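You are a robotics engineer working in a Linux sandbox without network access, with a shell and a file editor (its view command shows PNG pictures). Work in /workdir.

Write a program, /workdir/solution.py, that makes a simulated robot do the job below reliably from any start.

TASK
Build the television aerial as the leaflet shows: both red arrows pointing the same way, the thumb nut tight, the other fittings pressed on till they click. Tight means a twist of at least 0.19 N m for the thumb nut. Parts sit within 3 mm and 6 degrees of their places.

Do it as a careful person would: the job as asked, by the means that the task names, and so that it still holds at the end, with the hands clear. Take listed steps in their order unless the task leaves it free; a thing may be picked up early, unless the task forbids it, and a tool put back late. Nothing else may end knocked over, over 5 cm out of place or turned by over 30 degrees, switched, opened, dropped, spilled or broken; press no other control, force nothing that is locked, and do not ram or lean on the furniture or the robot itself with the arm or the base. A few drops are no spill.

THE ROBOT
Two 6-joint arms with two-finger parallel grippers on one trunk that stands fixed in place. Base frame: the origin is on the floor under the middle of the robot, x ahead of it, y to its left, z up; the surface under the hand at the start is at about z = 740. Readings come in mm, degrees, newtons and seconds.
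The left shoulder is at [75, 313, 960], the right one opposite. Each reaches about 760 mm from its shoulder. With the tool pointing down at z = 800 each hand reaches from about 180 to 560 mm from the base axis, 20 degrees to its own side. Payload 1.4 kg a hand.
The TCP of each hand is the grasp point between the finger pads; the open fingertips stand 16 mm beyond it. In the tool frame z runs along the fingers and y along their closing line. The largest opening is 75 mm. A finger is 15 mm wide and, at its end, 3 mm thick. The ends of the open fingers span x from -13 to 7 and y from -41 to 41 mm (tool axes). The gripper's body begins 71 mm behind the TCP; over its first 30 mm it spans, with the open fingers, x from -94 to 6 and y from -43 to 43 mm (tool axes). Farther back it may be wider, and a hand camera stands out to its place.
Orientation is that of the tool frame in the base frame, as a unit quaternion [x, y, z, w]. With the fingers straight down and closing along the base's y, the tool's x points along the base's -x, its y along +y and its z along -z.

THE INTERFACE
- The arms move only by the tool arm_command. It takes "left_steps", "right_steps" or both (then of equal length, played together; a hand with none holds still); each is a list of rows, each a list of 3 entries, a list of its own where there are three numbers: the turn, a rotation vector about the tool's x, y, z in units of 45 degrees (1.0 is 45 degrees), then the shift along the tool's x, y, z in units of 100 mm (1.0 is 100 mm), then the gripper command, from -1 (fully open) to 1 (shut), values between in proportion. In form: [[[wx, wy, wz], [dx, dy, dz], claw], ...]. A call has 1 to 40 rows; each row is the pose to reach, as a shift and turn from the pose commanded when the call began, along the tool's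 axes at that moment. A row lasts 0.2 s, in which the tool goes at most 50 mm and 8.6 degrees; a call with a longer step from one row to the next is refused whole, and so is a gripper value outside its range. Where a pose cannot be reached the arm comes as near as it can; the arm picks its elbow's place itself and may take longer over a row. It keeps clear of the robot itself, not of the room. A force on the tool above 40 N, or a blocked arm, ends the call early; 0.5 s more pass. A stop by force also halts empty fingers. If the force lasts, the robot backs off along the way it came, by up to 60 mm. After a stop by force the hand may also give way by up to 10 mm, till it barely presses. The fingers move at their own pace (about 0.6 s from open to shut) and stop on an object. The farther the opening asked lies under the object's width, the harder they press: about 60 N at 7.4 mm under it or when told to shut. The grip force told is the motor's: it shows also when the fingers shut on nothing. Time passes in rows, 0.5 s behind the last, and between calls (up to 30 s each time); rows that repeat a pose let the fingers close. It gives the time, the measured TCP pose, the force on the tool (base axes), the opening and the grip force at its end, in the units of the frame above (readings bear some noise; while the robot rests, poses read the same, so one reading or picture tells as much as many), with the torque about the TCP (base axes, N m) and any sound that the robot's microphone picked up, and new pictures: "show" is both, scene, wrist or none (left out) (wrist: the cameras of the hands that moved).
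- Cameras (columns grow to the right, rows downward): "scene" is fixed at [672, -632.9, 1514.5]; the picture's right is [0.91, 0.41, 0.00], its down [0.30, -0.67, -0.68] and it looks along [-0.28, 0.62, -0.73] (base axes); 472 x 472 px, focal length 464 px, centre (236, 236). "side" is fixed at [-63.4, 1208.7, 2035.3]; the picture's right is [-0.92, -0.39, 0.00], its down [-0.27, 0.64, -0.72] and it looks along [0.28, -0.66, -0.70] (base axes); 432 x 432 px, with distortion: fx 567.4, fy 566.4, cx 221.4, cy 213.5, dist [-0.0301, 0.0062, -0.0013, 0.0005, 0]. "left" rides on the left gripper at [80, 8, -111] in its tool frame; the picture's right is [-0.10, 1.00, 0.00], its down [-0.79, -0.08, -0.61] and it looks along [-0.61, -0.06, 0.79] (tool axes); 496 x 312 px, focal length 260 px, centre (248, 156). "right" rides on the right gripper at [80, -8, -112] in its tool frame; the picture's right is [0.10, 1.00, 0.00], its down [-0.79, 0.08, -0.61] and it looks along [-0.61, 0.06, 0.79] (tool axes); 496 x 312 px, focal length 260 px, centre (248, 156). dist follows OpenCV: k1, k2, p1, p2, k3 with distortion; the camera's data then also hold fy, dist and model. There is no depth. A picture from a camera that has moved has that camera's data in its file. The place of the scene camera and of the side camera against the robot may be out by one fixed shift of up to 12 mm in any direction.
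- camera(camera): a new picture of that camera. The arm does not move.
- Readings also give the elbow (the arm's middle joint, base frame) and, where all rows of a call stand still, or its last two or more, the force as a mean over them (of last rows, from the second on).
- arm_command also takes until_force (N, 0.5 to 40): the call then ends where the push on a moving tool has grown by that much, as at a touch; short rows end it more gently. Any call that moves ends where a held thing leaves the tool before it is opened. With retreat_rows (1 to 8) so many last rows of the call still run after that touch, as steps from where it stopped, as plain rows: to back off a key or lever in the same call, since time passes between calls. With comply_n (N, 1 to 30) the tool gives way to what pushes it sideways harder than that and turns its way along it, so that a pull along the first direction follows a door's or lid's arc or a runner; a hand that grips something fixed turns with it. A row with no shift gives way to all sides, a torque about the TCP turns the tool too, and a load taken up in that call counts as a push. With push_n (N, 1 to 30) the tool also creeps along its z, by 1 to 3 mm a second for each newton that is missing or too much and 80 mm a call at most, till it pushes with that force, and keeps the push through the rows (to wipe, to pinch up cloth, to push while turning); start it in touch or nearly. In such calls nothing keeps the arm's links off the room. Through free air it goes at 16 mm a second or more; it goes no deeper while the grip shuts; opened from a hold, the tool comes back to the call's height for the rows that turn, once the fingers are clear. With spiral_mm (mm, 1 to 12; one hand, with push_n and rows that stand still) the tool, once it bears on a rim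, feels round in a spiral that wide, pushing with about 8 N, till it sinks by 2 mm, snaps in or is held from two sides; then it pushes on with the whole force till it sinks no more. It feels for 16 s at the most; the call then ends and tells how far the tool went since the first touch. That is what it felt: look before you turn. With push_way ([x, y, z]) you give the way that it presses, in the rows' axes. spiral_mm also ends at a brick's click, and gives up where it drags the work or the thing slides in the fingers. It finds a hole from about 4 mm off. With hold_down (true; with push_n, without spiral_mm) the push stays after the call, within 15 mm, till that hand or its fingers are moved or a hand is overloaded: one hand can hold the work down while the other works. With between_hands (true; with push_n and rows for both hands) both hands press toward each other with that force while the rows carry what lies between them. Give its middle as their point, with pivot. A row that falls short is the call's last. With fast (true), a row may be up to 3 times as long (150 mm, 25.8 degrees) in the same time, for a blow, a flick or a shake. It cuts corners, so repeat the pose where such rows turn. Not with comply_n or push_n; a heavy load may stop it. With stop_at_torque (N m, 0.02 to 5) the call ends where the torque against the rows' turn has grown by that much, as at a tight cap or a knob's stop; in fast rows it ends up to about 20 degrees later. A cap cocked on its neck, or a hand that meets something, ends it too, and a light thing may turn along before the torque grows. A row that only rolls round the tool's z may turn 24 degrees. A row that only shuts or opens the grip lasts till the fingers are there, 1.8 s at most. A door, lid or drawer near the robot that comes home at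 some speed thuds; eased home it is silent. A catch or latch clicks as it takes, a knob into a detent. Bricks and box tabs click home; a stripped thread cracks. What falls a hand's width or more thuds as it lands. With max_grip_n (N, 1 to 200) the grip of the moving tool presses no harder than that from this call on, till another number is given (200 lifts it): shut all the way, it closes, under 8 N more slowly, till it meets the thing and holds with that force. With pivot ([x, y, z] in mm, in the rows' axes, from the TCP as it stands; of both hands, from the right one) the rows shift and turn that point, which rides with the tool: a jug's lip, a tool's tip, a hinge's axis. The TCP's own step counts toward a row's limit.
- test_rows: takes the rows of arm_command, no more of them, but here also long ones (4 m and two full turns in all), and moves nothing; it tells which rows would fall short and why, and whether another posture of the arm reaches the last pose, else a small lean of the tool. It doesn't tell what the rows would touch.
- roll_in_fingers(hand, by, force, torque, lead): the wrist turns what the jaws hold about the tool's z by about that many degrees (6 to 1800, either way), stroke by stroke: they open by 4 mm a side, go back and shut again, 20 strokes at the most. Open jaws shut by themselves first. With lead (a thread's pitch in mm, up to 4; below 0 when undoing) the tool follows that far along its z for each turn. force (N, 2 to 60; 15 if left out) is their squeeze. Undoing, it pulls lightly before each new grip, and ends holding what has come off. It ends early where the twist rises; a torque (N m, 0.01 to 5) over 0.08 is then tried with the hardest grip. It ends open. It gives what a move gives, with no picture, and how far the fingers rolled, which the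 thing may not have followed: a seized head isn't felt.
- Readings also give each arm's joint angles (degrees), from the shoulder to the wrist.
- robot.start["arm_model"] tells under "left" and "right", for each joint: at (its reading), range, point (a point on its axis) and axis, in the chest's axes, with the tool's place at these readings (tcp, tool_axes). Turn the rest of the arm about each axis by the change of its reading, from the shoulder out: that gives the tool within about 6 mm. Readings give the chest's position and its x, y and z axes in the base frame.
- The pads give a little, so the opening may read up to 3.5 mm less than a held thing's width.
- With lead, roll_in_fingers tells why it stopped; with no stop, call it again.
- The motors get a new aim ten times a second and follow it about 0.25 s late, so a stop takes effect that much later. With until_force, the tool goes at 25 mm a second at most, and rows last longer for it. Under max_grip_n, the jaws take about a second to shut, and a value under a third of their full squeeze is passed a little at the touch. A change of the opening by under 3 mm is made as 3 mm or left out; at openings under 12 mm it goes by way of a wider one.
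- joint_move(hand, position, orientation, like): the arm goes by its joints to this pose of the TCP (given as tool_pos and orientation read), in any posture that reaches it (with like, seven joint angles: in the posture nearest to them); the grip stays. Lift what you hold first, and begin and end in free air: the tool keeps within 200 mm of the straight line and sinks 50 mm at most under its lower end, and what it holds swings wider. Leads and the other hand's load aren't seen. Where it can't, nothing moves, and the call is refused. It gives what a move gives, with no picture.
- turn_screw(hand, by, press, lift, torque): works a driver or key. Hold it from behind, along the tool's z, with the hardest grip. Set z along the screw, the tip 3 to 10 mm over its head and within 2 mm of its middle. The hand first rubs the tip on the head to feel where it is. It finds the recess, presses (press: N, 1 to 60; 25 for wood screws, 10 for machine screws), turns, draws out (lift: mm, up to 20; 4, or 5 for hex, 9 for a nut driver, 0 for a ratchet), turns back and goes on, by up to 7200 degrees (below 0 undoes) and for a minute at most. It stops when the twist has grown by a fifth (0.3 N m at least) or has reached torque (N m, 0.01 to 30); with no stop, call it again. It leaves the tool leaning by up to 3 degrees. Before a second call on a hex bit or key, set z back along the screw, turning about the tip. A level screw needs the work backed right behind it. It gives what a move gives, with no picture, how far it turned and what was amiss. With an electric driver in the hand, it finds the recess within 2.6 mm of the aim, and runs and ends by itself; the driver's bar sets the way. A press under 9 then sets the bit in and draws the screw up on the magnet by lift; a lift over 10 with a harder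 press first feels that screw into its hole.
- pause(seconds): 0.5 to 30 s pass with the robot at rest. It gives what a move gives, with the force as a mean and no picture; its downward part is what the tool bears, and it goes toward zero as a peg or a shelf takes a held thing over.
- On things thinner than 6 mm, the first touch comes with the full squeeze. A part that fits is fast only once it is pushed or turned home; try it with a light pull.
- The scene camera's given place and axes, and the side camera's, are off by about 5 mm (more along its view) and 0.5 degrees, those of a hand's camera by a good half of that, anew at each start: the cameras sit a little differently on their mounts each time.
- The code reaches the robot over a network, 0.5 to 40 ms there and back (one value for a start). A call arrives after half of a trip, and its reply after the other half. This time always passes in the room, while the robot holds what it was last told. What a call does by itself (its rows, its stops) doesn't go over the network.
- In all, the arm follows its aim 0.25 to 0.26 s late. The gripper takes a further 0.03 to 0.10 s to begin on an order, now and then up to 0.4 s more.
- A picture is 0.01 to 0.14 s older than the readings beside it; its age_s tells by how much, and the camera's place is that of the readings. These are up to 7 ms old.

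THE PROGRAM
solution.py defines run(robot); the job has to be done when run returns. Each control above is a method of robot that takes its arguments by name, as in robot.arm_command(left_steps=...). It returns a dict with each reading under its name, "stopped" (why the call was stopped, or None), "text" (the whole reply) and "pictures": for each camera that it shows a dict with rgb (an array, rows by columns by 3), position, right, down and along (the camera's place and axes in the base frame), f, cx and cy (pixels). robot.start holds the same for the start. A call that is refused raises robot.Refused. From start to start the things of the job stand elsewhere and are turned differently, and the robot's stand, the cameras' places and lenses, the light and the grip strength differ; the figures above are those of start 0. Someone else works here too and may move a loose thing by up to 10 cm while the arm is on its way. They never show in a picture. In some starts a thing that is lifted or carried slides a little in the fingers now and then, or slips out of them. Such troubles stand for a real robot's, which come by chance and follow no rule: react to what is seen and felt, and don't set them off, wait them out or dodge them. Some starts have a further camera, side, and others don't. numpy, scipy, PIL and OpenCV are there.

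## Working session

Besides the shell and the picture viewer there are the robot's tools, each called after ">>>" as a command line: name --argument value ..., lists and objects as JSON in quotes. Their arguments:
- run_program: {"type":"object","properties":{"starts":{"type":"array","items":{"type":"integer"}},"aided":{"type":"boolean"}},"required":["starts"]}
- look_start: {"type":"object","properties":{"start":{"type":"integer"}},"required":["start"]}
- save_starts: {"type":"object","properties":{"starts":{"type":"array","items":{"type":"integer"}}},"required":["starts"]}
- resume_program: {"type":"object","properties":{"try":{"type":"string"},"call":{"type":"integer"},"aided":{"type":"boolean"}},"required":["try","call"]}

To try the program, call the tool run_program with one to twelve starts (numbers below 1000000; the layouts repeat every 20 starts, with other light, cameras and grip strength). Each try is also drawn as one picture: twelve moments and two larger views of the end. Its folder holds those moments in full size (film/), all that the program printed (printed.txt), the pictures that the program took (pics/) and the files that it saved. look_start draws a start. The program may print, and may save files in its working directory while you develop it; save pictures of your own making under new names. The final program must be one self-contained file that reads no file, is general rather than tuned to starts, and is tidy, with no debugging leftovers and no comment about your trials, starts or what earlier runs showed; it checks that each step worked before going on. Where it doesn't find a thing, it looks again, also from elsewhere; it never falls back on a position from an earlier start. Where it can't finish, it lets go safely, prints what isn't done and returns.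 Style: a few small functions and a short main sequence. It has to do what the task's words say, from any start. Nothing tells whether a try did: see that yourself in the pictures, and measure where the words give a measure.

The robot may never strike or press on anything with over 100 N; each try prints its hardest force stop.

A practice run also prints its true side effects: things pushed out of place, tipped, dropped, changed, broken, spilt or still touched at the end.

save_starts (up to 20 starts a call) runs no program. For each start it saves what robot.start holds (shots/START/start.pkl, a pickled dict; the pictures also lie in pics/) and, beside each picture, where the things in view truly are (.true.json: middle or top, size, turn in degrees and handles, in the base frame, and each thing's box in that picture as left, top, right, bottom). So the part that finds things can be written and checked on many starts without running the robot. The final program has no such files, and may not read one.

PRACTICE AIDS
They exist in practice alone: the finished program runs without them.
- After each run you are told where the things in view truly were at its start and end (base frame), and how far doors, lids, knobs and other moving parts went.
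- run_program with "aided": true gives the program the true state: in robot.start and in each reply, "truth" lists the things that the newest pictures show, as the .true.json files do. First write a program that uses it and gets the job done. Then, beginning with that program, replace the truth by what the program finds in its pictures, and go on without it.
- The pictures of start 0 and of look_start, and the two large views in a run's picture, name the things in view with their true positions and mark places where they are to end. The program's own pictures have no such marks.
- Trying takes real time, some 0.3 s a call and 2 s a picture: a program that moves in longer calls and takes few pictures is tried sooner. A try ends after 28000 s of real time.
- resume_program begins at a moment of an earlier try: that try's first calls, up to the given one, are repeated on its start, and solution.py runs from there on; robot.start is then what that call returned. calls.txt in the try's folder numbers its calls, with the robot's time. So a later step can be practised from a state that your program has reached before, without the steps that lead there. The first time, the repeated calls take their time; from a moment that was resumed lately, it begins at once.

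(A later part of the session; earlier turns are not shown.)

```bash
cd /workdir && ls . src exp tools runs && wc -l src/* exp/* tools/* && cat mk && cat src/10_geometry.py src/20_shapes.py src/30_parts.py
```

```text
.:
exp
mk
pics
runs
shots
solution.py
src
start0
tools
v

exp:
common.py
data.py
dith.py
e1.py
e2.py
e3.py
e4.py
e5.py
e6.py
e7.py
e8.py
e9.py
fric.py
k.py
self.py
t1.py
t2.py
t3.py

runs:
002_start1
003_start0
004_start4
005_start4
006_start12
006_start2
006_start4
007_start6
008_start3
008_start4
009_start4
010_start8
011_start3
012_start19
013_start19
014_start3
015_start3
016_start3
017_start3
018_start3
019_start3
020_start3
021_start3
022_start3
023_start3
024_start3

src:
10_geometry.py
20_shapes.py
30_parts.py
40_view.py
50_arm.py
60_world.py
70_moves.py
80_hands.py

tools:
armfit.py
base.py
cal.py
crop.py
ekf.py
fb.py
fing.py
kin.py
lib.py
models.py
mont.py
ortho.py
stiff.py
tab.py
vis.py
   147 src/10_geometry.py
   122 src/20_shapes.py
   117 src/30_parts.py
   128 src/40_view.py
   156 src/50_arm.py
   178 src/60_world.py
    94 src/70_moves.py
    74 src/80_hands.py
    63 exp/common.py
    24 exp/data.py
    18 exp/dith.py
    12 exp/e1.py
    30 exp/e2.py
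    26 exp/e3.py
    24 exp/e4.py
     9 exp/e5.py
    17 exp/e6.py
    18 exp/e7.py
    11 exp/e8.py
     5 exp/e9.py
    14 exp/fric.py
    19 exp/k.py
    22 exp/self.py
    31 exp/t1.py
    21 exp/t2.py
    54 exp/t3.py
    57 tools/armfit.py
    62 tools/base.py
    33 tools/cal.py
    13 tools/crop.py
    49 tools/ekf.py
    48 tools/fb.py
    29 tools/fing.py
    30 tools/kin.py
    48 tools/lib.py
    63 tools/models.py
    18 tools/mont.py
    12 tools/ortho.py
    14 tools/stiff.py
    13 tools/tab.py
   136 tools/vis.py
  2059 total
#!/bin/bash
# mk [exp]: builds solution.py
cd /workdir
if [ -n "$1" ]; then cat src/[1-8]*.py exp/common.py $(for e in "$@"; do echo exp/$e.py; done) > solution.py; else cat src/*.py > solution.py; fi
python -c "import ast;ast.parse(open('solution.py').read())"
"""Builds the set-top aerial with two arms, guided by the cameras on the hands.

Lengths are in mm, angles in degrees, poses are 4 x 4 matrices in the base frame.
"""
import itertools

import cv2
import numpy as np

TABLE = 740.0
BOARD = 748.0
X, Y, Z = np.eye(3)


class Trouble(Exception):
    """A step could not be done."""


# ---------------------------------------------------------------- poses

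def frame(R=np.eye(3), p=(0, 0, 0)):
    M = np.eye(4)
    M[:3, :3], M[:3, 3] = R, p
    return M


def shift(*p):
    return frame(p=np.ravel(p))


def turn(axis, degrees=1.0):
    return frame(cv2.Rodrigues(np.radians(degrees) * np.asarray(axis, float))[0])


def inv(M):
    return frame(M[:3, :3].T, -M[:3, :3].T @ M[:3, 3])


def apply(M, points):
    return np.asarray(points, float) @ M[:3, :3].T + M[:3, 3]


def norm(v):
    return np.sqrt((np.asarray(v) ** 2).sum(-1))


def unit(v):
    return v / (norm(v)[..., None] + 1e-12)


def step(v):
    """The pose made of a shift and a rotation vector in radians."""
    return frame(cv2.Rodrigues(v[3:])[0], v[:3])


def gap(A, B):
    """The step that leads from pose A to pose B, in the axes of A."""
    D = inv(A) @ B
    return np.concatenate([D[:3, 3], cv2.Rodrigues(D[:3, :3])[0][:, 0]])


def apart(A, B):
    """Distance and angle between two poses."""
    g = gap(A, B)
    return norm(g[:3]), np.degrees(norm(g[3:]))


def between(A, B, t):
    return A @ step(gap(A, B) * t)


def adjoint(M):
    """Carries a small step from the frame M into the frame that M is given in."""
    A = np.zeros((6, 6))
    A[:3, :3] = A[3:, 3:] = M[:3, :3]
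    A[:3, 3:] = np.cross(M[:3, 3], M[:3, :3].T).T
    return A


def spread(*sigmas, about=np.eye(4)):
    """Covariance of a pose from six deviations, taken in the frame `about`."""
    A = adjoint(about) * np.concatenate([sigmas[:3], np.radians(sigmas[3:])])
    return A @ A.T


def yaw_of(M):
    return np.degrees(np.arctan2(M[1, 0], M[0, 0]))


def aligning(a, b):
    """The least turn that takes direction a to direction b."""
    axis = np.cross(a, b)
    return turn(unit(axis), np.degrees(np.arctan2(norm(axis), np.dot(a, b))))


def pointing(p, yaw=0, pitch=0, lean=0):
    """A tool at p with its fingers down, then pitched forward and leant sideways."""
    return shift(p) @ turn(Z, yaw) @ turn(Y, 180 - pitch) @ turn(X, lean)


# ---------------------------------------------------------------- arm model

SIDE = {'left': 1, 'right': -1}
LOW = np.array([-148, -88, 14, -88, -88, -118.])
HIGH = np.array([148, 118, 175, 88, 88, 118.])
JOINT_AXES = (2, 1, 1, 1, 0, 2)
LINKS = ((20, 0, 0), (0, 0, 264), (-60, 0, 245), (0, 0, 74), (0, 0, 0))
TCP = shift(44, 0, 166.6)


def shoulder(hand):
    return np.array([60, 300 * SIDE[hand], 960.])


def chain(hand, q):
    """The frames of the six joints, and the tool's."""
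    M, frames = np.eye(4), []
    for link, axis, angle in zip((shoulder(hand),) + LINKS, JOINT_AXES, np.radians(q)):
        A, i, j = shift(link), (axis + 1) % 3, (axis + 2) % 3
        A[i, i] = A[j, j] = np.cos(angle)
        A[j, i], A[i, j] = np.sin(angle), -np.sin(angle)
        M = M @ A
        frames.append(M)
    return frames + [M @ TCP]


def forward(hand, q):
    return chain(hand, q)[-1]


def inverse(hand, G):
    """Joint angles for one tool pose or a stack of them; out of reach the elbow is straight."""
    R = G[..., :3, :3]
    W = G[..., :3, 3] - R @ TCP[:3, 3] - shoulder(hand)
    azimuth = np.arctan2(W[..., 1], W[..., 0])
    c, s = np.cos(azimuth)[..., None], np.sin(azimuth)[..., None]
    out, side = c * R[..., 0, :] + s * R[..., 1, :], c * R[..., 1, :] - s * R[..., 0, :]
    pitch = np.arctan2(out[..., 2], R[..., 2, 2]) % (2 * np.pi)
    a = norm(W[..., :2]) - 20 - 74 * np.sin(pitch)
    b = W[..., 2] - 74 * np.cos(pitch)
    fore = np.hypot(60, 245)
    bend = np.arccos(np.clip((a * a + b * b - 264 ** 2 - fore ** 2) / (2 * 264 * fore), -1, 1))
    upper = np.arctan2(a, b) - np.arctan2(fore * np.sin(bend), 264 + fore * np.cos(bend))
    elbow = bend + np.arctan2(60, 245)
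    return np.degrees(np.stack([azimuth, upper, elbow, pitch - upper - elbow,
                                -np.arcsin(np.clip(side[..., 2], -1, 1)),
                                np.arctan2(side[..., 0], side[..., 1])], -1))


# ---------------------------------------------------------------- shapes

def rect(a, b, z, x=0, y=0, r=0):
    """The corners of a level rectangle, rounded by r."""
    arc = np.linspace(0, 1, 9 if r > 8 else 4 if r else 1)
    return np.array([[x + i * (a / 2 - r) + r * np.cos(t), y + j * (b / 2 - r) + r * np.sin(t), z]
                     for k, (i, j) in enumerate(((1, 1), (-1, 1), (-1, -1), (1, -1)))
                     for t in (k + arc) * np.pi / 2])


def ring(d, z, x=0, y=0):
    t = np.linspace(0, 2 * np.pi, 32 if d > 12 else 16, endpoint=False)
    return np.c_[x + d / 2 * np.cos(t), y + d / 2 * np.sin(t), z + 0 * t]


def cuboid(low, high):
    (x, y, _), (a, b, _) = np.add(low, high) / 2, np.subtract(high, low)
    return np.r_[rect(a, b, low[2], x, y), rect(a, b, high[2], x, y)]


class Shape:
    """Convex solids, with the edges that a camera can see of them and a box round each."""

    def __init__(self):
        self.solids, self.boxes, self.edges = [], np.zeros((0, 8, 3)), np.zeros((0, 14))

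    def loft(self, *rings, skip=(), see=1.0, solid=True):
        V = np.array(rings, float)
        W, middle = np.roll(V, -1, 1), V.mean((0, 1))
        N = unit(np.cross(W[1:] - V[:-1], V[1:] - W[:-1]))
        N *= np.sign(((V[1:] + W[:-1] - 2 * middle) * N).sum(-1))[..., None]
        caps = []
        for R in (V[0], V[-1]):
            n = unit(np.cross(R - R.mean(0), np.roll(R, -1, 0) - R.mean(0)).sum(0))
            caps.append(n * np.sign(n @ (R[0] - middle)))
        faces = np.r_[N.reshape(-1, 3), caps]
        if solid:
            self.solids.append(np.c_[faces, -(V.reshape(-1, 3) @ faces.T).max(0)])
        self.boxes = np.r_[self.boxes, [cuboid(V.min((0, 1)), V.max((0, 1)))]]
        if see:
            bands = np.concatenate([[0 * N[0] + caps[0]], N, [0 * N[0] + caps[1]]])
            for k in sorted(set(range(len(V))) - set(skip)):
                self.add(V[k], W[k], bands[k], bands[k + 1], see)
            for k in range(len(N)):
                self.add(V[k], V[k + 1], N[k], np.roll(N[k], 1, 0), see)
        return self

    def add(self, a, b, n1, n2, weight, sharp=False):
        self.edges = np.r_[self.edges, np.c_[a, b, n1, n2, ((n1 * n2).sum(1) < .8) | sharp, np.full(len(a), weight)]]

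    def mark(self, outline, normal=Z, see=1.0):
        """An outline that is printed on a face, or a hole in it."""
        R = np.array(outline, float)
        self.add(R, np.roll(R, -1, 0), 0 * R + normal, 0 * R + normal, see, True)
        return self

    def box(self, a, b, z0, z1, x=0, y=0, r=0, **options):
        return self.loft(rect(a, b, z0, x, y, r), rect(a, b, z1, x, y, r), **options)

    def disc(self, d, z0, z1, x=0, y=0, **options):
        return self.loft(ring(d, z0, x, y), ring(d, z1, x, y), **options)

    def bar(self, d, a, b, **options):
        R = apply(aligning(Z, unit(np.subtract(b, a))), ring(d, 0))
        return self.loft(R + a, R + b, **options)


def finger_rings(width):
    for s in (1, -1):
        yield [np.array([[6.8, s * (width / 2 + inner), z], [6.8, s * (width / 2 + outer), z],
                         [far, s * (width / 2 + outer), z], [far, s * (width / 2 + inner), z]])
               for far, inner, outer, z in ((-4.7, -.2, 2.6, 15.8), (-28.4, .8, 7.2, -10.3),
                                            (-57.9, 2.9, 20.95, -43.25), (-94, 3, 26, -58))]


def hand_shape(width):
    """What a hand's camera sees of its own gripper."""
    S = Shape().box(110, max(2 * width + 52, 100) if width < 25 else width + 52, -110, -59, x=-46, see=0)
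    for R in finger_rings(width):
        S.loft(*R[:2], skip=(1,)).loft(*R[1:3], skip=(0, 1)).loft(*R[2:], see=0)
    return S


def hand_bodies(width):
    """Fingers, palm, motor, camera stalk and camera, each by its eight corners in the tool frame."""
    half = max(46, width / 2 + 27)
    return np.array([np.r_[a, b] for R in finger_rings(width) for a, b in zip(R, R[1:])] + [
        cuboid((-95, -half, -92), (9, half, -57)), cuboid((-95, -30, -200), (-14, 30, -92)),
        cuboid((-14, -12, -134), (80, 12, -122)), cuboid((70, -22, -143), (108, 22, -101))])


WRIST = cuboid((-100, -32, -30), (32, 32, 104))
FOREARM = cuboid((-92, -35, 0), (-28, 35, 270))
UPPER_ARM = cuboid((-50, -55, 0), (50, 55, 264))
POST = cuboid((-60, -60, -110), (60, 60, 55))
FAR = 40.0


def as_boxes(bodies):
    """Middles, axes and half sizes of cuboids given by their corners."""
    spans = (bodies[:, [0, 0, 4]] - bodies[:, [1, 3, 0]]) / 2
    return bodies.mean(1), unit(spans).transpose(0, 2, 1), norm(spans)


def separation(bodies, boxes):
    """The least gap between eight-cornered bodies and boxes, up to FAR; negative if they overlap."""
    middle, axes, half = boxes
    V = (bodies[:, None] - middle[:, None]) @ axes
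    rough = np.maximum(V.min(2) - half, -half - V.max(2)).max(-1)
    i, j = np.nonzero(rough < FAR)
    if not len(i):
        return FAR
    V = V[i, j]
    E = V[:, [1, 3, 4, 5, 6, 7]] - V[:, [0, 0, 0, 1, 2, 3]]
    A = np.concatenate([np.cross(E[:, [0, 0, 1, 0, 1]], E[:, [1, 2, 3, 4, 5]]),
                        np.cross(E[:, :, None], np.eye(3)).reshape(-1, 18, 3)], 1)
    size = norm(A)
    D, extent = A @ V.transpose(0, 2, 1), (np.abs(A) * half[j, None]).sum(-1)
    fine = np.where(size > 1e-3, (np.maximum(D.min(2), -D.max(2)) - extent) / (size + 1e-9), -1e3)
    return min(FAR, np.maximum(rough[i, j], fine.max(1)).min())


# ---------------------------------------------------------------- the kit

STUDS = dict(reflector=-178, dipole=-128, red=-82, orange=-46, yellow=46, green=81, blue=116, purple=151, white=186)
ROD_LENGTHS = dict(red=171, orange=161, yellow=151, green=141, blue=131, purple=121, white=111)
SHINY = .2
PAD = np.array([1, 0, 10.])


def foot_shape():
    top = 28.3
    S = Shape().box(200, 120, 1.3, top, r=30).box(204, 123.8, 0, 1.3, r=32).mark(rect(25.2, 16, top))
    half = [[31.5, 9.4, top], [61.5, 9.4, top], [61.5, 23.7, top]]
    S.mark(half + [[86.5, 0, top]] + [[x, -y, z] for x, y, z in half[::-1]])
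    return S.loft(ring(5.7, top, -62, -15), ring(5.7, 38.2, -62, -15), ring(4.1, 39.2, -62, -15))


def boom_shape():
    S = Shape().box(390, 21.9, 1.2, 12, x=3, r=3.5).mark(rect(14.6, 10.7, 12))
    S.mark([[18.7, 6.9, 12], [33.7, 0, 12], [18.7, -6.9, 12]])
    for x in STUDS.values():
        S.loft(rect(5.6, 9.5, 12, x), rect(5.6, 9.5, 17.4, x), rect(4, 7.9, 18.4, x))
    return S


def mast_shape():
    return Shape().box(24.4, 15.5, 0, 109.5).box(13.6, 9.7, 109.5, 120).disc(5.5, 120, 133.5, see=.4)


def rod_shape(length):
    S = Shape().box(14, 20, 0, 24).mark(rect(7, 11, 0), -Z, .5)
    for s in (1, -1):
        S.bar(4.5, (0, 10 * s, 13), (0, length / 2 * s, 13), skip=(0,), see=SHINY)
    return S


def dipole_shape():
    S = Shape().box(35.6, 48, 0, 23.6, solid=False).box(35.6, 48, 0, 15, see=0)
    S.mark(rect(30.1, 42.4, 23.6)).mark(rect(22.2, 33, 16))
    for s in (1, -1):
        S.box(2.8, 48, 0, 23.6, x=16.4 * s, see=0).box(35.6, 2.8, 0, 23.6, y=22.6 * s, see=0)
        S.disc(5.8, 16, 17.9, y=10.1 * s, skip=(0,)).bar(4.5, (-8, 108 * s, 15), (8, 108 * s, 15), see=0)
        for x in (-11.4, 11.4):
            S.bar(4.5, (x, 24 * s, 15), (x, 102 * s, 15), skip=(0, 1), see=SHINY)
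    return S


def reflector_shape():
    S = Shape().box(13.8, 23, 0, 14.5).box(9.4, 14.8, 14.5, 98)
    for z in (12, 34, 56, 78):
        S.bar(3.8, (0, -105.4, z), (0, 105.4, z), skip=(0, 1), see=SHINY)
    for y in (-105.4, 105.4):
        S.bar(3.2, (0, y, 12), (0, y, 78), skip=(0, 1), see=SHINY)
    return S


def lid_shape():
    return Shape().box(35.7, 47.8, 6.2, 13, r=2).box(29, 41, 0, 6.2, see=.3)


def washer_shape():
    return Shape().disc(25, 0, 4.6).mark(ring(6, 4.6))


def nut_shape():
    return Shape().disc(26.1, 4, 14).disc(14, 0, 4, see=0).mark(ring(12, 14)).mark(ring(5.3, 14), see=.5)


def knob_shape():
    return Shape().disc(21.8, 0, 16)


def grips(point, yaws, width, pitches, price=0, leans=(0,), firm=True):
    """Ways to hold a part: the tool's pose in the part's frame, the width held, a price, and
    whether the part can be pressed home in this grip."""
    return [(pointing(point, yaw, 0, lean) @ turn(Y, -pitch) @ shift(-PAD), width, price + abs(pitch - 8) / 3, firm)
            for yaw in yaws for lean in leans for pitch in pitches]


class Part:
    """A thing of the kit. Its pose is given in the frame of the arm or part that holds it, if there is one."""

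    def __init__(self, name, shape, symmetry, ways=()):
        self.name, self.shape, self.ways = name, shape, list(ways)
        self.turns = np.array([turn(Z, a) for a in np.arange(symmetry) * 360 / symmetry])
        corners = shape.boxes[0]
        self.middle = corners.mean(0)
        self.pose = self.holder = self.state = None
        self.base, self.seat, self.depth, self.force = None, None, 0, 0

    def lineage(self):
        return [self] + (self.holder.lineage() if isinstance(self.holder, Part) else [self.holder] if self.holder else [])


def make_kit():
    ACROSS, ALONG, ROUND, TILTS = (0, 180), (90, 270), range(0, 360, 15), range(-30, 61, 10)
    parts = [
        Part('foot', foot_shape(), 1),
        Part('boom', boom_shape(), 1, grips((0, 0, 8.5), ACROSS, 22, range(-10, 21, 10)) +
             grips((0, 0, 10), ACROSS, 22, (-20, 30, 40), 5)),
        Part('mast', mast_shape(), 2, grips((0, 0, 92), ACROSS, 15.6, TILTS) + grips((0, 0, 92), ALONG, 24.6, TILTS, 8)),
        Part('dipole', dipole_shape(), 2, grips((0, 0, 11), ALONG, 36, TILTS)),
        Part('reflector', reflector_shape(), 2, grips((0, 0, 82), ALONG, 10, TILTS) + grips((0, 0, 90), ACROSS, 15, TILTS, 8)),
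        Part('lid', lid_shape(), 2, grips((0, 0, 12.5), ALONG, 36, range(-20, 31, 10)) +
             grips((0, 0, 12.5), ACROSS, 48, range(-20, 31, 10), 3)),
        Part('washer', washer_shape(), 24, grips((0, 0, 6.6), ROUND, 25, (0,))),
        Part('nut', nut_shape(), 24, grips((0, 0, 10), ROUND, 26.5, (0,))),
        Part('knob', knob_shape(), 24, grips((0, 0, 10.5), ROUND, 22, range(-30, 41, 10)))]
    parts += [Part(colour, rod_shape(length), 2, grips((0, 0, 13), ALONG, 14, TILTS)) for colour, length in ROD_LENGTHS.items()]
    kit = {part.name: part for part in parts}
    places = [('mast', 'foot', (0, 0, 8.3), 20, 28), ('knob', 'foot', (-62, -15, 28.5), 10.5, 24),
              ('boom', 'mast', (0, 0, 109.5), 11, 0), ('washer', 'boom', (0, 0, 12), 12, 0), ('nut', 'boom', (0, 0, 16.6), 7.4, 0),
              ('lid', 'dipole', (0, 0, 17.4), 6.2, 24)] + [(name, 'boom', (x, 0, 12), 6.4, 24) for name, x in STUDS.items()]
    for name, base, seat, depth, force in places:
        kit[name].base, kit[name].seat, kit[name].depth, kit[name].force = kit[base], shift(seat), depth, force
    return kit
```

```bash
cd /workdir && cat src/40_view.py src/50_arm.py
```

```text
# ---------------------------------------------------------------- pictures

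def hidden(solids, eye, points, grow):
    """Which points lie behind one of the solids, each grown by a margin."""
    out = np.zeros(len(points), bool)
    for S in solids:
        a, b = S[:, :3] @ eye + S[:, 3] - grow, points @ S[:, :3].T + S[:, 3] - grow
        k = np.flatnonzero(~((a > 0) & (b > 0)).any(1))
        if len(k):
            t = a / (a - b[k] + 1e-12)
            out[k] |= np.where(a > 0, t, 0).max(1) < np.where(b[k] > 0, t, 1).min(1)
    return out


def contrast(change):
    """The strength of a change of colour; hue counts for more than brightness."""
    grey = change.mean(-1)
    return np.sqrt(grey ** 2 + 2 * ((change - grey[..., None]) ** 2).mean(-1))


class View:
    """One picture of a hand's camera. Poses named C are given in the camera's frame."""

    def __init__(self, picture):
        self.rgb = picture['rgb']
        self.image = cv2.GaussianBlur(self.rgb.astype('f4'), (0, 0), .6)
        self.f, self.centre = picture['f'], np.array([picture['cx'], picture['cy']]) - .5
        self.size = np.array(self.rgb.shape[1::-1])
        self.screens, self.slope_maps = [], None

    def pixels(self, Q):
        return self.centre + self.f * Q[..., :2] / np.maximum(Q[..., 2:], 1)

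    def rays(self, uv):
        return np.concatenate([(uv - self.centre) / self.f, np.ones_like(uv[..., :1])], -1)

    def colours(self, uv):
        return cv2.remap(self.image, uv.astype('f4'), None, cv2.INTER_LINEAR, borderMode=cv2.BORDER_REPLICATE)

    def in_sight(self, shape, C, points):
        Q = apply(C, points)
        uv = self.pixels(Q)
        ok = (Q[:, 2] > 20) & (uv > 3).all(1) & (uv < self.size - 4).all(1)
        ok[ok] = ~hidden(shape.solids, inv(C)[:3, 3], points[ok], -.15)
        for other, back, grow in self.screens:
            if other is not shape and ok.any():
                ok[ok] = ~hidden(other.solids, back[:3, 3], apply(back, Q[ok]), grow)
        return ok

    def outline(self, shape, C, pitch=3.0):
        """Points along the visible edges of a shape, the edges' normals in the picture, and their weights."""
        E = shape.edges
        sight = inv(C)[:3, 3] - (E[:, :3] + E[:, 3:6]) / 2
        f1, f2 = (unit(sight) * E[:, 6:9]).sum(1), (unit(sight) * E[:, 9:12]).sum(1)
        k = np.flatnonzero(np.where(E[:, 12] > 0, np.maximum(f1, f2) > .03, (f1 > 0) != (f2 > 0)))
        length = norm(E[k, 3:6] - E[k, :3]) * self.f / np.maximum(norm(sight[k]), 100)
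        ends = np.cumsum(length)
        at = np.arange(pitch / 2, ends[-1] if len(k) else 0, pitch)
        j = np.searchsorted(ends, at)
        rim = np.minimum(1.2 / length[j], .5)
        t, along = np.clip(1 - (ends[j] - at) / length[j], rim, 1 - rim), E[k[j], 3:6] - E[k[j], :3]
        points = E[k[j], :3] + t[:, None] * along
        Q = apply(C, points)
        tangent = self.pixels(Q + unit(along) @ C[:3, :3].T) - self.pixels(Q)
        ok = norm(tangent) * Q[:, 2] / self.f > .25
        ok[ok] = self.in_sight(shape, C, points[ok])
        self.sampled = k[j][ok], t[ok]
        return points[ok], unit(tangent[ok])[:, ::-1] * [1, -1], E[k[j][ok], 13]

    def edges(self, uv, normals, span):
        """Offsets and weights of the edges in the picture along each normal."""
        o, tangents = np.arange(-span - 1, span + 1.01, .5), normals[:, ::-1] * [1, -1]
        line = sum(self.colours(uv[:, None] + normals[:, None] * o[:, None] + k * tangents[:, None])
                   for k in (-1.2, 0, 1.2)) / 3
        G = contrast(line[:, 2:] - line[:, :-2]) / (1.2 + line[:, 1:-1].mean(-1) / 80)
        a, b, c = G[:, :-2], G[:, 1:-1], G[:, 2:]
        offsets = o[2:-2] + .25 * np.clip((a - c) / np.minimum(a - 2 * b + c, -1e-6), -1, 1)
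        weights = b ** 3 / (b ** 3 + 1.6 ** 3) * (.6 + .4 * b / (b.max(1, keepdims=True) + 1e-6))
        return offsets, weights * ((b > a) & (b >= c))

    def jacobian(self, C, points, normals):
        Q = apply(C, points)
        g = np.c_[normals, -(normals * Q[:, :2]).sum(1) / Q[:, 2]] * self.f / Q[:, 2:] @ C[:3, :3]
        return np.c_[g, np.cross(points, g)]

    def fit(self, shape, C0, prior, spans=(6, 3, 2), start=None):
        """Draws a shape onto the picture's edges. Gives its pose, the information gained,
        the share of its outline that lies on an edge, and the number of points used."""
        C = C0 if start is None else start
        for span in spans:
            points, normals, trust = self.outline(shape, C)
            if len(points) < 8:
                return C0, np.zeros((6, 6)), 0, len(points)
            uv = self.pixels(apply(C, points))
            offsets, weights = self.edges(uv, normals, span + 1)
            for sigma in span * np.array([.5, .35, .25, .25]):
                d = offsets - ((self.pixels(apply(C, points)) - uv) * normals).sum(1)[:, None]
                w = weights * np.exp(-.5 * (d / sigma) ** 2)
                J = self.jacobian(C, points, normals)
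                share = trust ** 2 / (w.sum(1) + .15) / (2 * sigma ** 2)
                H = J.T @ (J * (share * w.sum(1))[:, None])
                C = C @ step(np.linalg.solve(H + prior, J.T @ (share * (w * d).sum(1)) - prior @ gap(C0, C)))
        return C, H, np.average((weights * np.exp(-.5 * (d / .7) ** 2)).max(1), weights=trust), trust.sum()

    def slopes(self):
        """For twelve directions, how clearly an edge runs across that direction at each pixel."""
        if self.slope_maps is None:
            gx, gy = (cv2.Sobel(self.image, cv2.CV_32F, *d) / 4 / (1.2 + self.image.mean(-1, keepdims=True) / 80)
                      for d in ((1, 0), (0, 1)))
            size = np.hypot(contrast(gx), contrast(gy)) + .1
            maps = (contrast(gx * np.float32(np.cos(a)) + gy * np.float32(np.sin(a))) for a in np.arange(12) * np.pi / 12)
            self.slope_maps = np.array([np.pad(cv2.GaussianBlur(G ** 2 / (G ** 2 + 9) * (G / size) ** 6, (0, 0), 1.2),
                                               60, constant_values=.1) for G in maps])
        return self.slope_maps

    def slide(self, shape, C, radius):
        """Slides a shape's outline over the picture by up to `radius` pixels; gives the best score and pose."""
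        points, normals, trust = self.outline(shape, C, 4.0)
        if len(points) < 8:
            return 0, C
        uv, radius, maps = self.pixels(apply(C, points)), int(min(radius, 59)), self.slopes()
        ways = np.rint(np.arctan2(normals[:, 1], normals[:, 0]) / np.pi * 12).astype(int) % 12
        score = sum(t * maps[k, v - radius:v + radius + 1, u - radius:u + radius + 1]
                    for t, k, (u, v) in zip(trust, ways, np.rint(uv).astype(int) + 60)) / trust.sum()
        best = np.array(np.unravel_index(score.argmax(), score.shape))[::-1] - radius
        return score.max(), aligning(self.rays(uv.mean(0)), self.rays(uv.mean(0) + best)) @ C


# ---------------------------------------------------------------- arms

FRICTION = np.array([.1, .15, .15, .12, .12, .15])
STIFFNESS = np.radians([80, 80, 80, 10, 10, 10])
SAG = np.array([0, .23, .1, .75, 1., 0])


def nominal_mount(hand):
    s = SIDE[hand]
    along = unit(np.array([-.6084, -.0599 * s, .7914]))
    right = unit(np.cross([-.7875, -.0775 * s, -.6113], along))
    return frame(np.c_[right, np.cross(along, right), along], (80.2, 7.9 * s, -111.5))


class Arm:
    """One arm. Each true joint angle is the read one plus four errors: play, a fixed offset, a sag
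    under the hand's weight and a drift over its range. The arm's base may be shifted too."""

    def __init__(self, robot, hand, state):
        self.robot, self.hand, self.state = robot, hand, state
        self.errors = np.array([0 * SAG, 0 * SAG, SAG, 0 * SAG])
        self.origin, self.mount = np.zeros(3), nominal_mount(hand)
        self.lag, self.way, self.travel = np.zeros(6), np.zeros(6), 0.0
        self.read, self.load, self.claw, self.sounds = None, None, -1.0, []
        self.take(robot.start)
        self.command, self.target = forward(hand, self.read), self.q

    def take(self, reply):
        x = np.array(reply[self.hand + '_orientation'], float)
        pose = shift(reply[self.hand + '_tool_pos']) @ turn(unit(x[:3]), 2 * np.degrees(np.arctan2(norm(x[:3]), x[3])))
        q = inverse(self.hand, pose)
        if self.read is not None:
            self.travel += np.abs(q - self.read).max()
        self.read, self.reply, self.width = q, reply, reply[self.hand + '_width']
        self.force = np.array(reply[self.hand + '_ft_force'])
        self.sounds += [line for line in reply['text'].splitlines() if line.startswith('heard')]
        return reply

    def give(self, force, point, torque=(0, 0, 0)):
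        """How far the joints' aims must lead for the tool to press with a force at a point."""
        F = self.frames(self.q)
        moments = np.cross(point - F[:6, :3, 3], force) / 1000 + torque
        return (F[range(6), :3, JOINT_AXES] * moments).sum(1) / STIFFNESS

    def rebase(self):
        """Works out the commanded pose from the motors' load, after a call that chose its own end."""
        self.stay(4)
        lead = self.give(-self.force, self.tool[:3, 3], -np.array(self.reply[self.hand + '_torque']))
        self.command, self.target, self.lag = forward(self.hand, self.read + lead), self.q, np.zeros(6)

    def causes(self, q):
        """What each of the four errors is multiplied by in a posture."""
        F = np.array(chain(self.hand, q))
        arms, axes = apply(F[5], 90 * Z) - F[:6, :3, 3], F[range(6), :3, JOINT_AXES]
        levers = (axes[:, 1] * arms[:, 0] - axes[:, 0] * arms[:, 1] - [0, 350, 300, 0, 0, 0]) / 100
        return np.array([np.ones(6), np.ones(6), levers, (q - [0, 15, 100, 50, 0, 0]) / 60])

    def error(self, q):
        return (self.errors * self.causes(q)).sum(0)

    def frames(self, q):
        return shift(self.origin) @ np.array(chain(self.hand, q))

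    def solve(self, G):
        return inverse(self.hand, shift(-self.origin) @ G)

    def leeway(self, q):
        """Degrees left before a joint's limit; a nearly straight elbow counts as one."""
        read = q - self.errors[1]
        return np.minimum(read - LOW - [0, 0, 12, 0, 0, 0], HIGH - read).min(-1)

    @property
    def q(self):
        return self.read + self.error(self.read)

    @property
    def tool(self):
        return self.frames(self.q)[6]

    def call(self, rows, show=None, **options):
        if show:
            options['show'] = 'wrist'
        return self.take(self.robot.arm_command(**{self.hand + '_steps': rows}, **options))

    def stay(self, rows=1, **options):
        return self.call([[[0, 0, 0], [0, 0, 0], self.claw]] * rows, **options)

    def send(self, aims, **options):
        """Commands tool poses, one a row, or more where a step is too long. False if the arm fell short."""
        poses = [self.command]
        for aim in aims:
            last = poses[-1]
            n = int(max(np.divide(apart(last, aim), (48, 8.3)))) + 1
            poses += [between(last, aim, (k + 1) / n) for k in range(n)]
        for k in range(1, len(poses), 40):
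            steps = [gap(self.command, pose) for pose in poses[k:k + 40]]
            self.command = poses[k:k + 40][-1]
            reply = self.call([[(np.degrees(g[3:]) / 45).tolist(), (g[:3] / 100).tolist(), self.claw] for g in steps],
                              **(options if k + 40 >= len(poses) else {}))
            if reply['stopped'] or 'out of reach' in reply['text']:
                self.rebase()
                return False
        return True

    def follow(self, targets, free=True, **options):
        """Runs through true joint angles, allowing for friction. In free air the arm's lag is measured anew."""
        aims, last, error = [], self.target, self.error(self.read)
        for q in targets:
            self.way, last = np.where(np.abs(q - last) > .04, np.sign(q - last), self.way), q
            error = self.error(q - error)
            aims.append(forward(self.hand, q - error + self.lag + FRICTION * self.way))
        self.target = last
        if not self.send(aims, **options):
            return False
        if free:
            miss = last - self.q
            self.lag = self.lag + np.clip(.6 * miss, -.6, .6)
            return np.abs(miss).max() < 2.5
        return True

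    def glide(self, *legs, **options):
        """Moves the tool through straight legs, each a number of rows and the pose that it ends in."""
        poses = [self.frames(self.target)[6]]
        for rows, goal in legs:
            poses += [between(poses[-1], goal, (k + 1) / rows) for k in range(rows)]
        return self.follow(self.solve(np.array(poses[1:])), **options)

    def line(self, goal, pace=12.0, **options):
        """Moves the tool straight to a pose, by at most `pace` mm a row."""
        distance, angle = apart(self.frames(self.target)[6], goal)
        return self.glide((int(max(distance / pace, angle / min(6, pace / 2))) + 1, goal), (1, goal), **options)

    def bear(self, force, point, torque=(0, 0, 0), rows=3, **options):
        """Stays where it is and presses with a force at a point; with no force it comes to rest."""
        self.target = self.q
        aim = forward(self.hand, self.read + self.lag + self.give(np.asarray(force, float), point, torque))
        return self.send([between(self.command, aim, min(1, (k + 1) / rows)) for k in range(rows + 1)], **options)

    def relax(self, **options):
        return self.bear((0, 0, 0), self.tool[:3, 3], **options)

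    def sweep(self, path, **options):
        """Moves through postures by the joints, easing into each."""
        targets = []
        for a, b in zip(path, path[1:]):
            stations = [forward(self.hand, q) for q in np.linspace(a, b, 7)]
            distance, angle = np.max([apart(A, B) for A, B in zip(stations, stations[1:])], 0) * 6
            n = int(max(distance / 36, angle / 7)) + 1
            targets += [a + (b - a) * t for t in np.r_[np.arange(1, n) / n, 1 - .35 / n, 1]]
        return self.follow(targets + targets[-1:], **options)

    def open(self, width, **options):
        self.claw = float(np.clip(1 - width / 37.5, -1, 1))
        return self.stay(**options)
```

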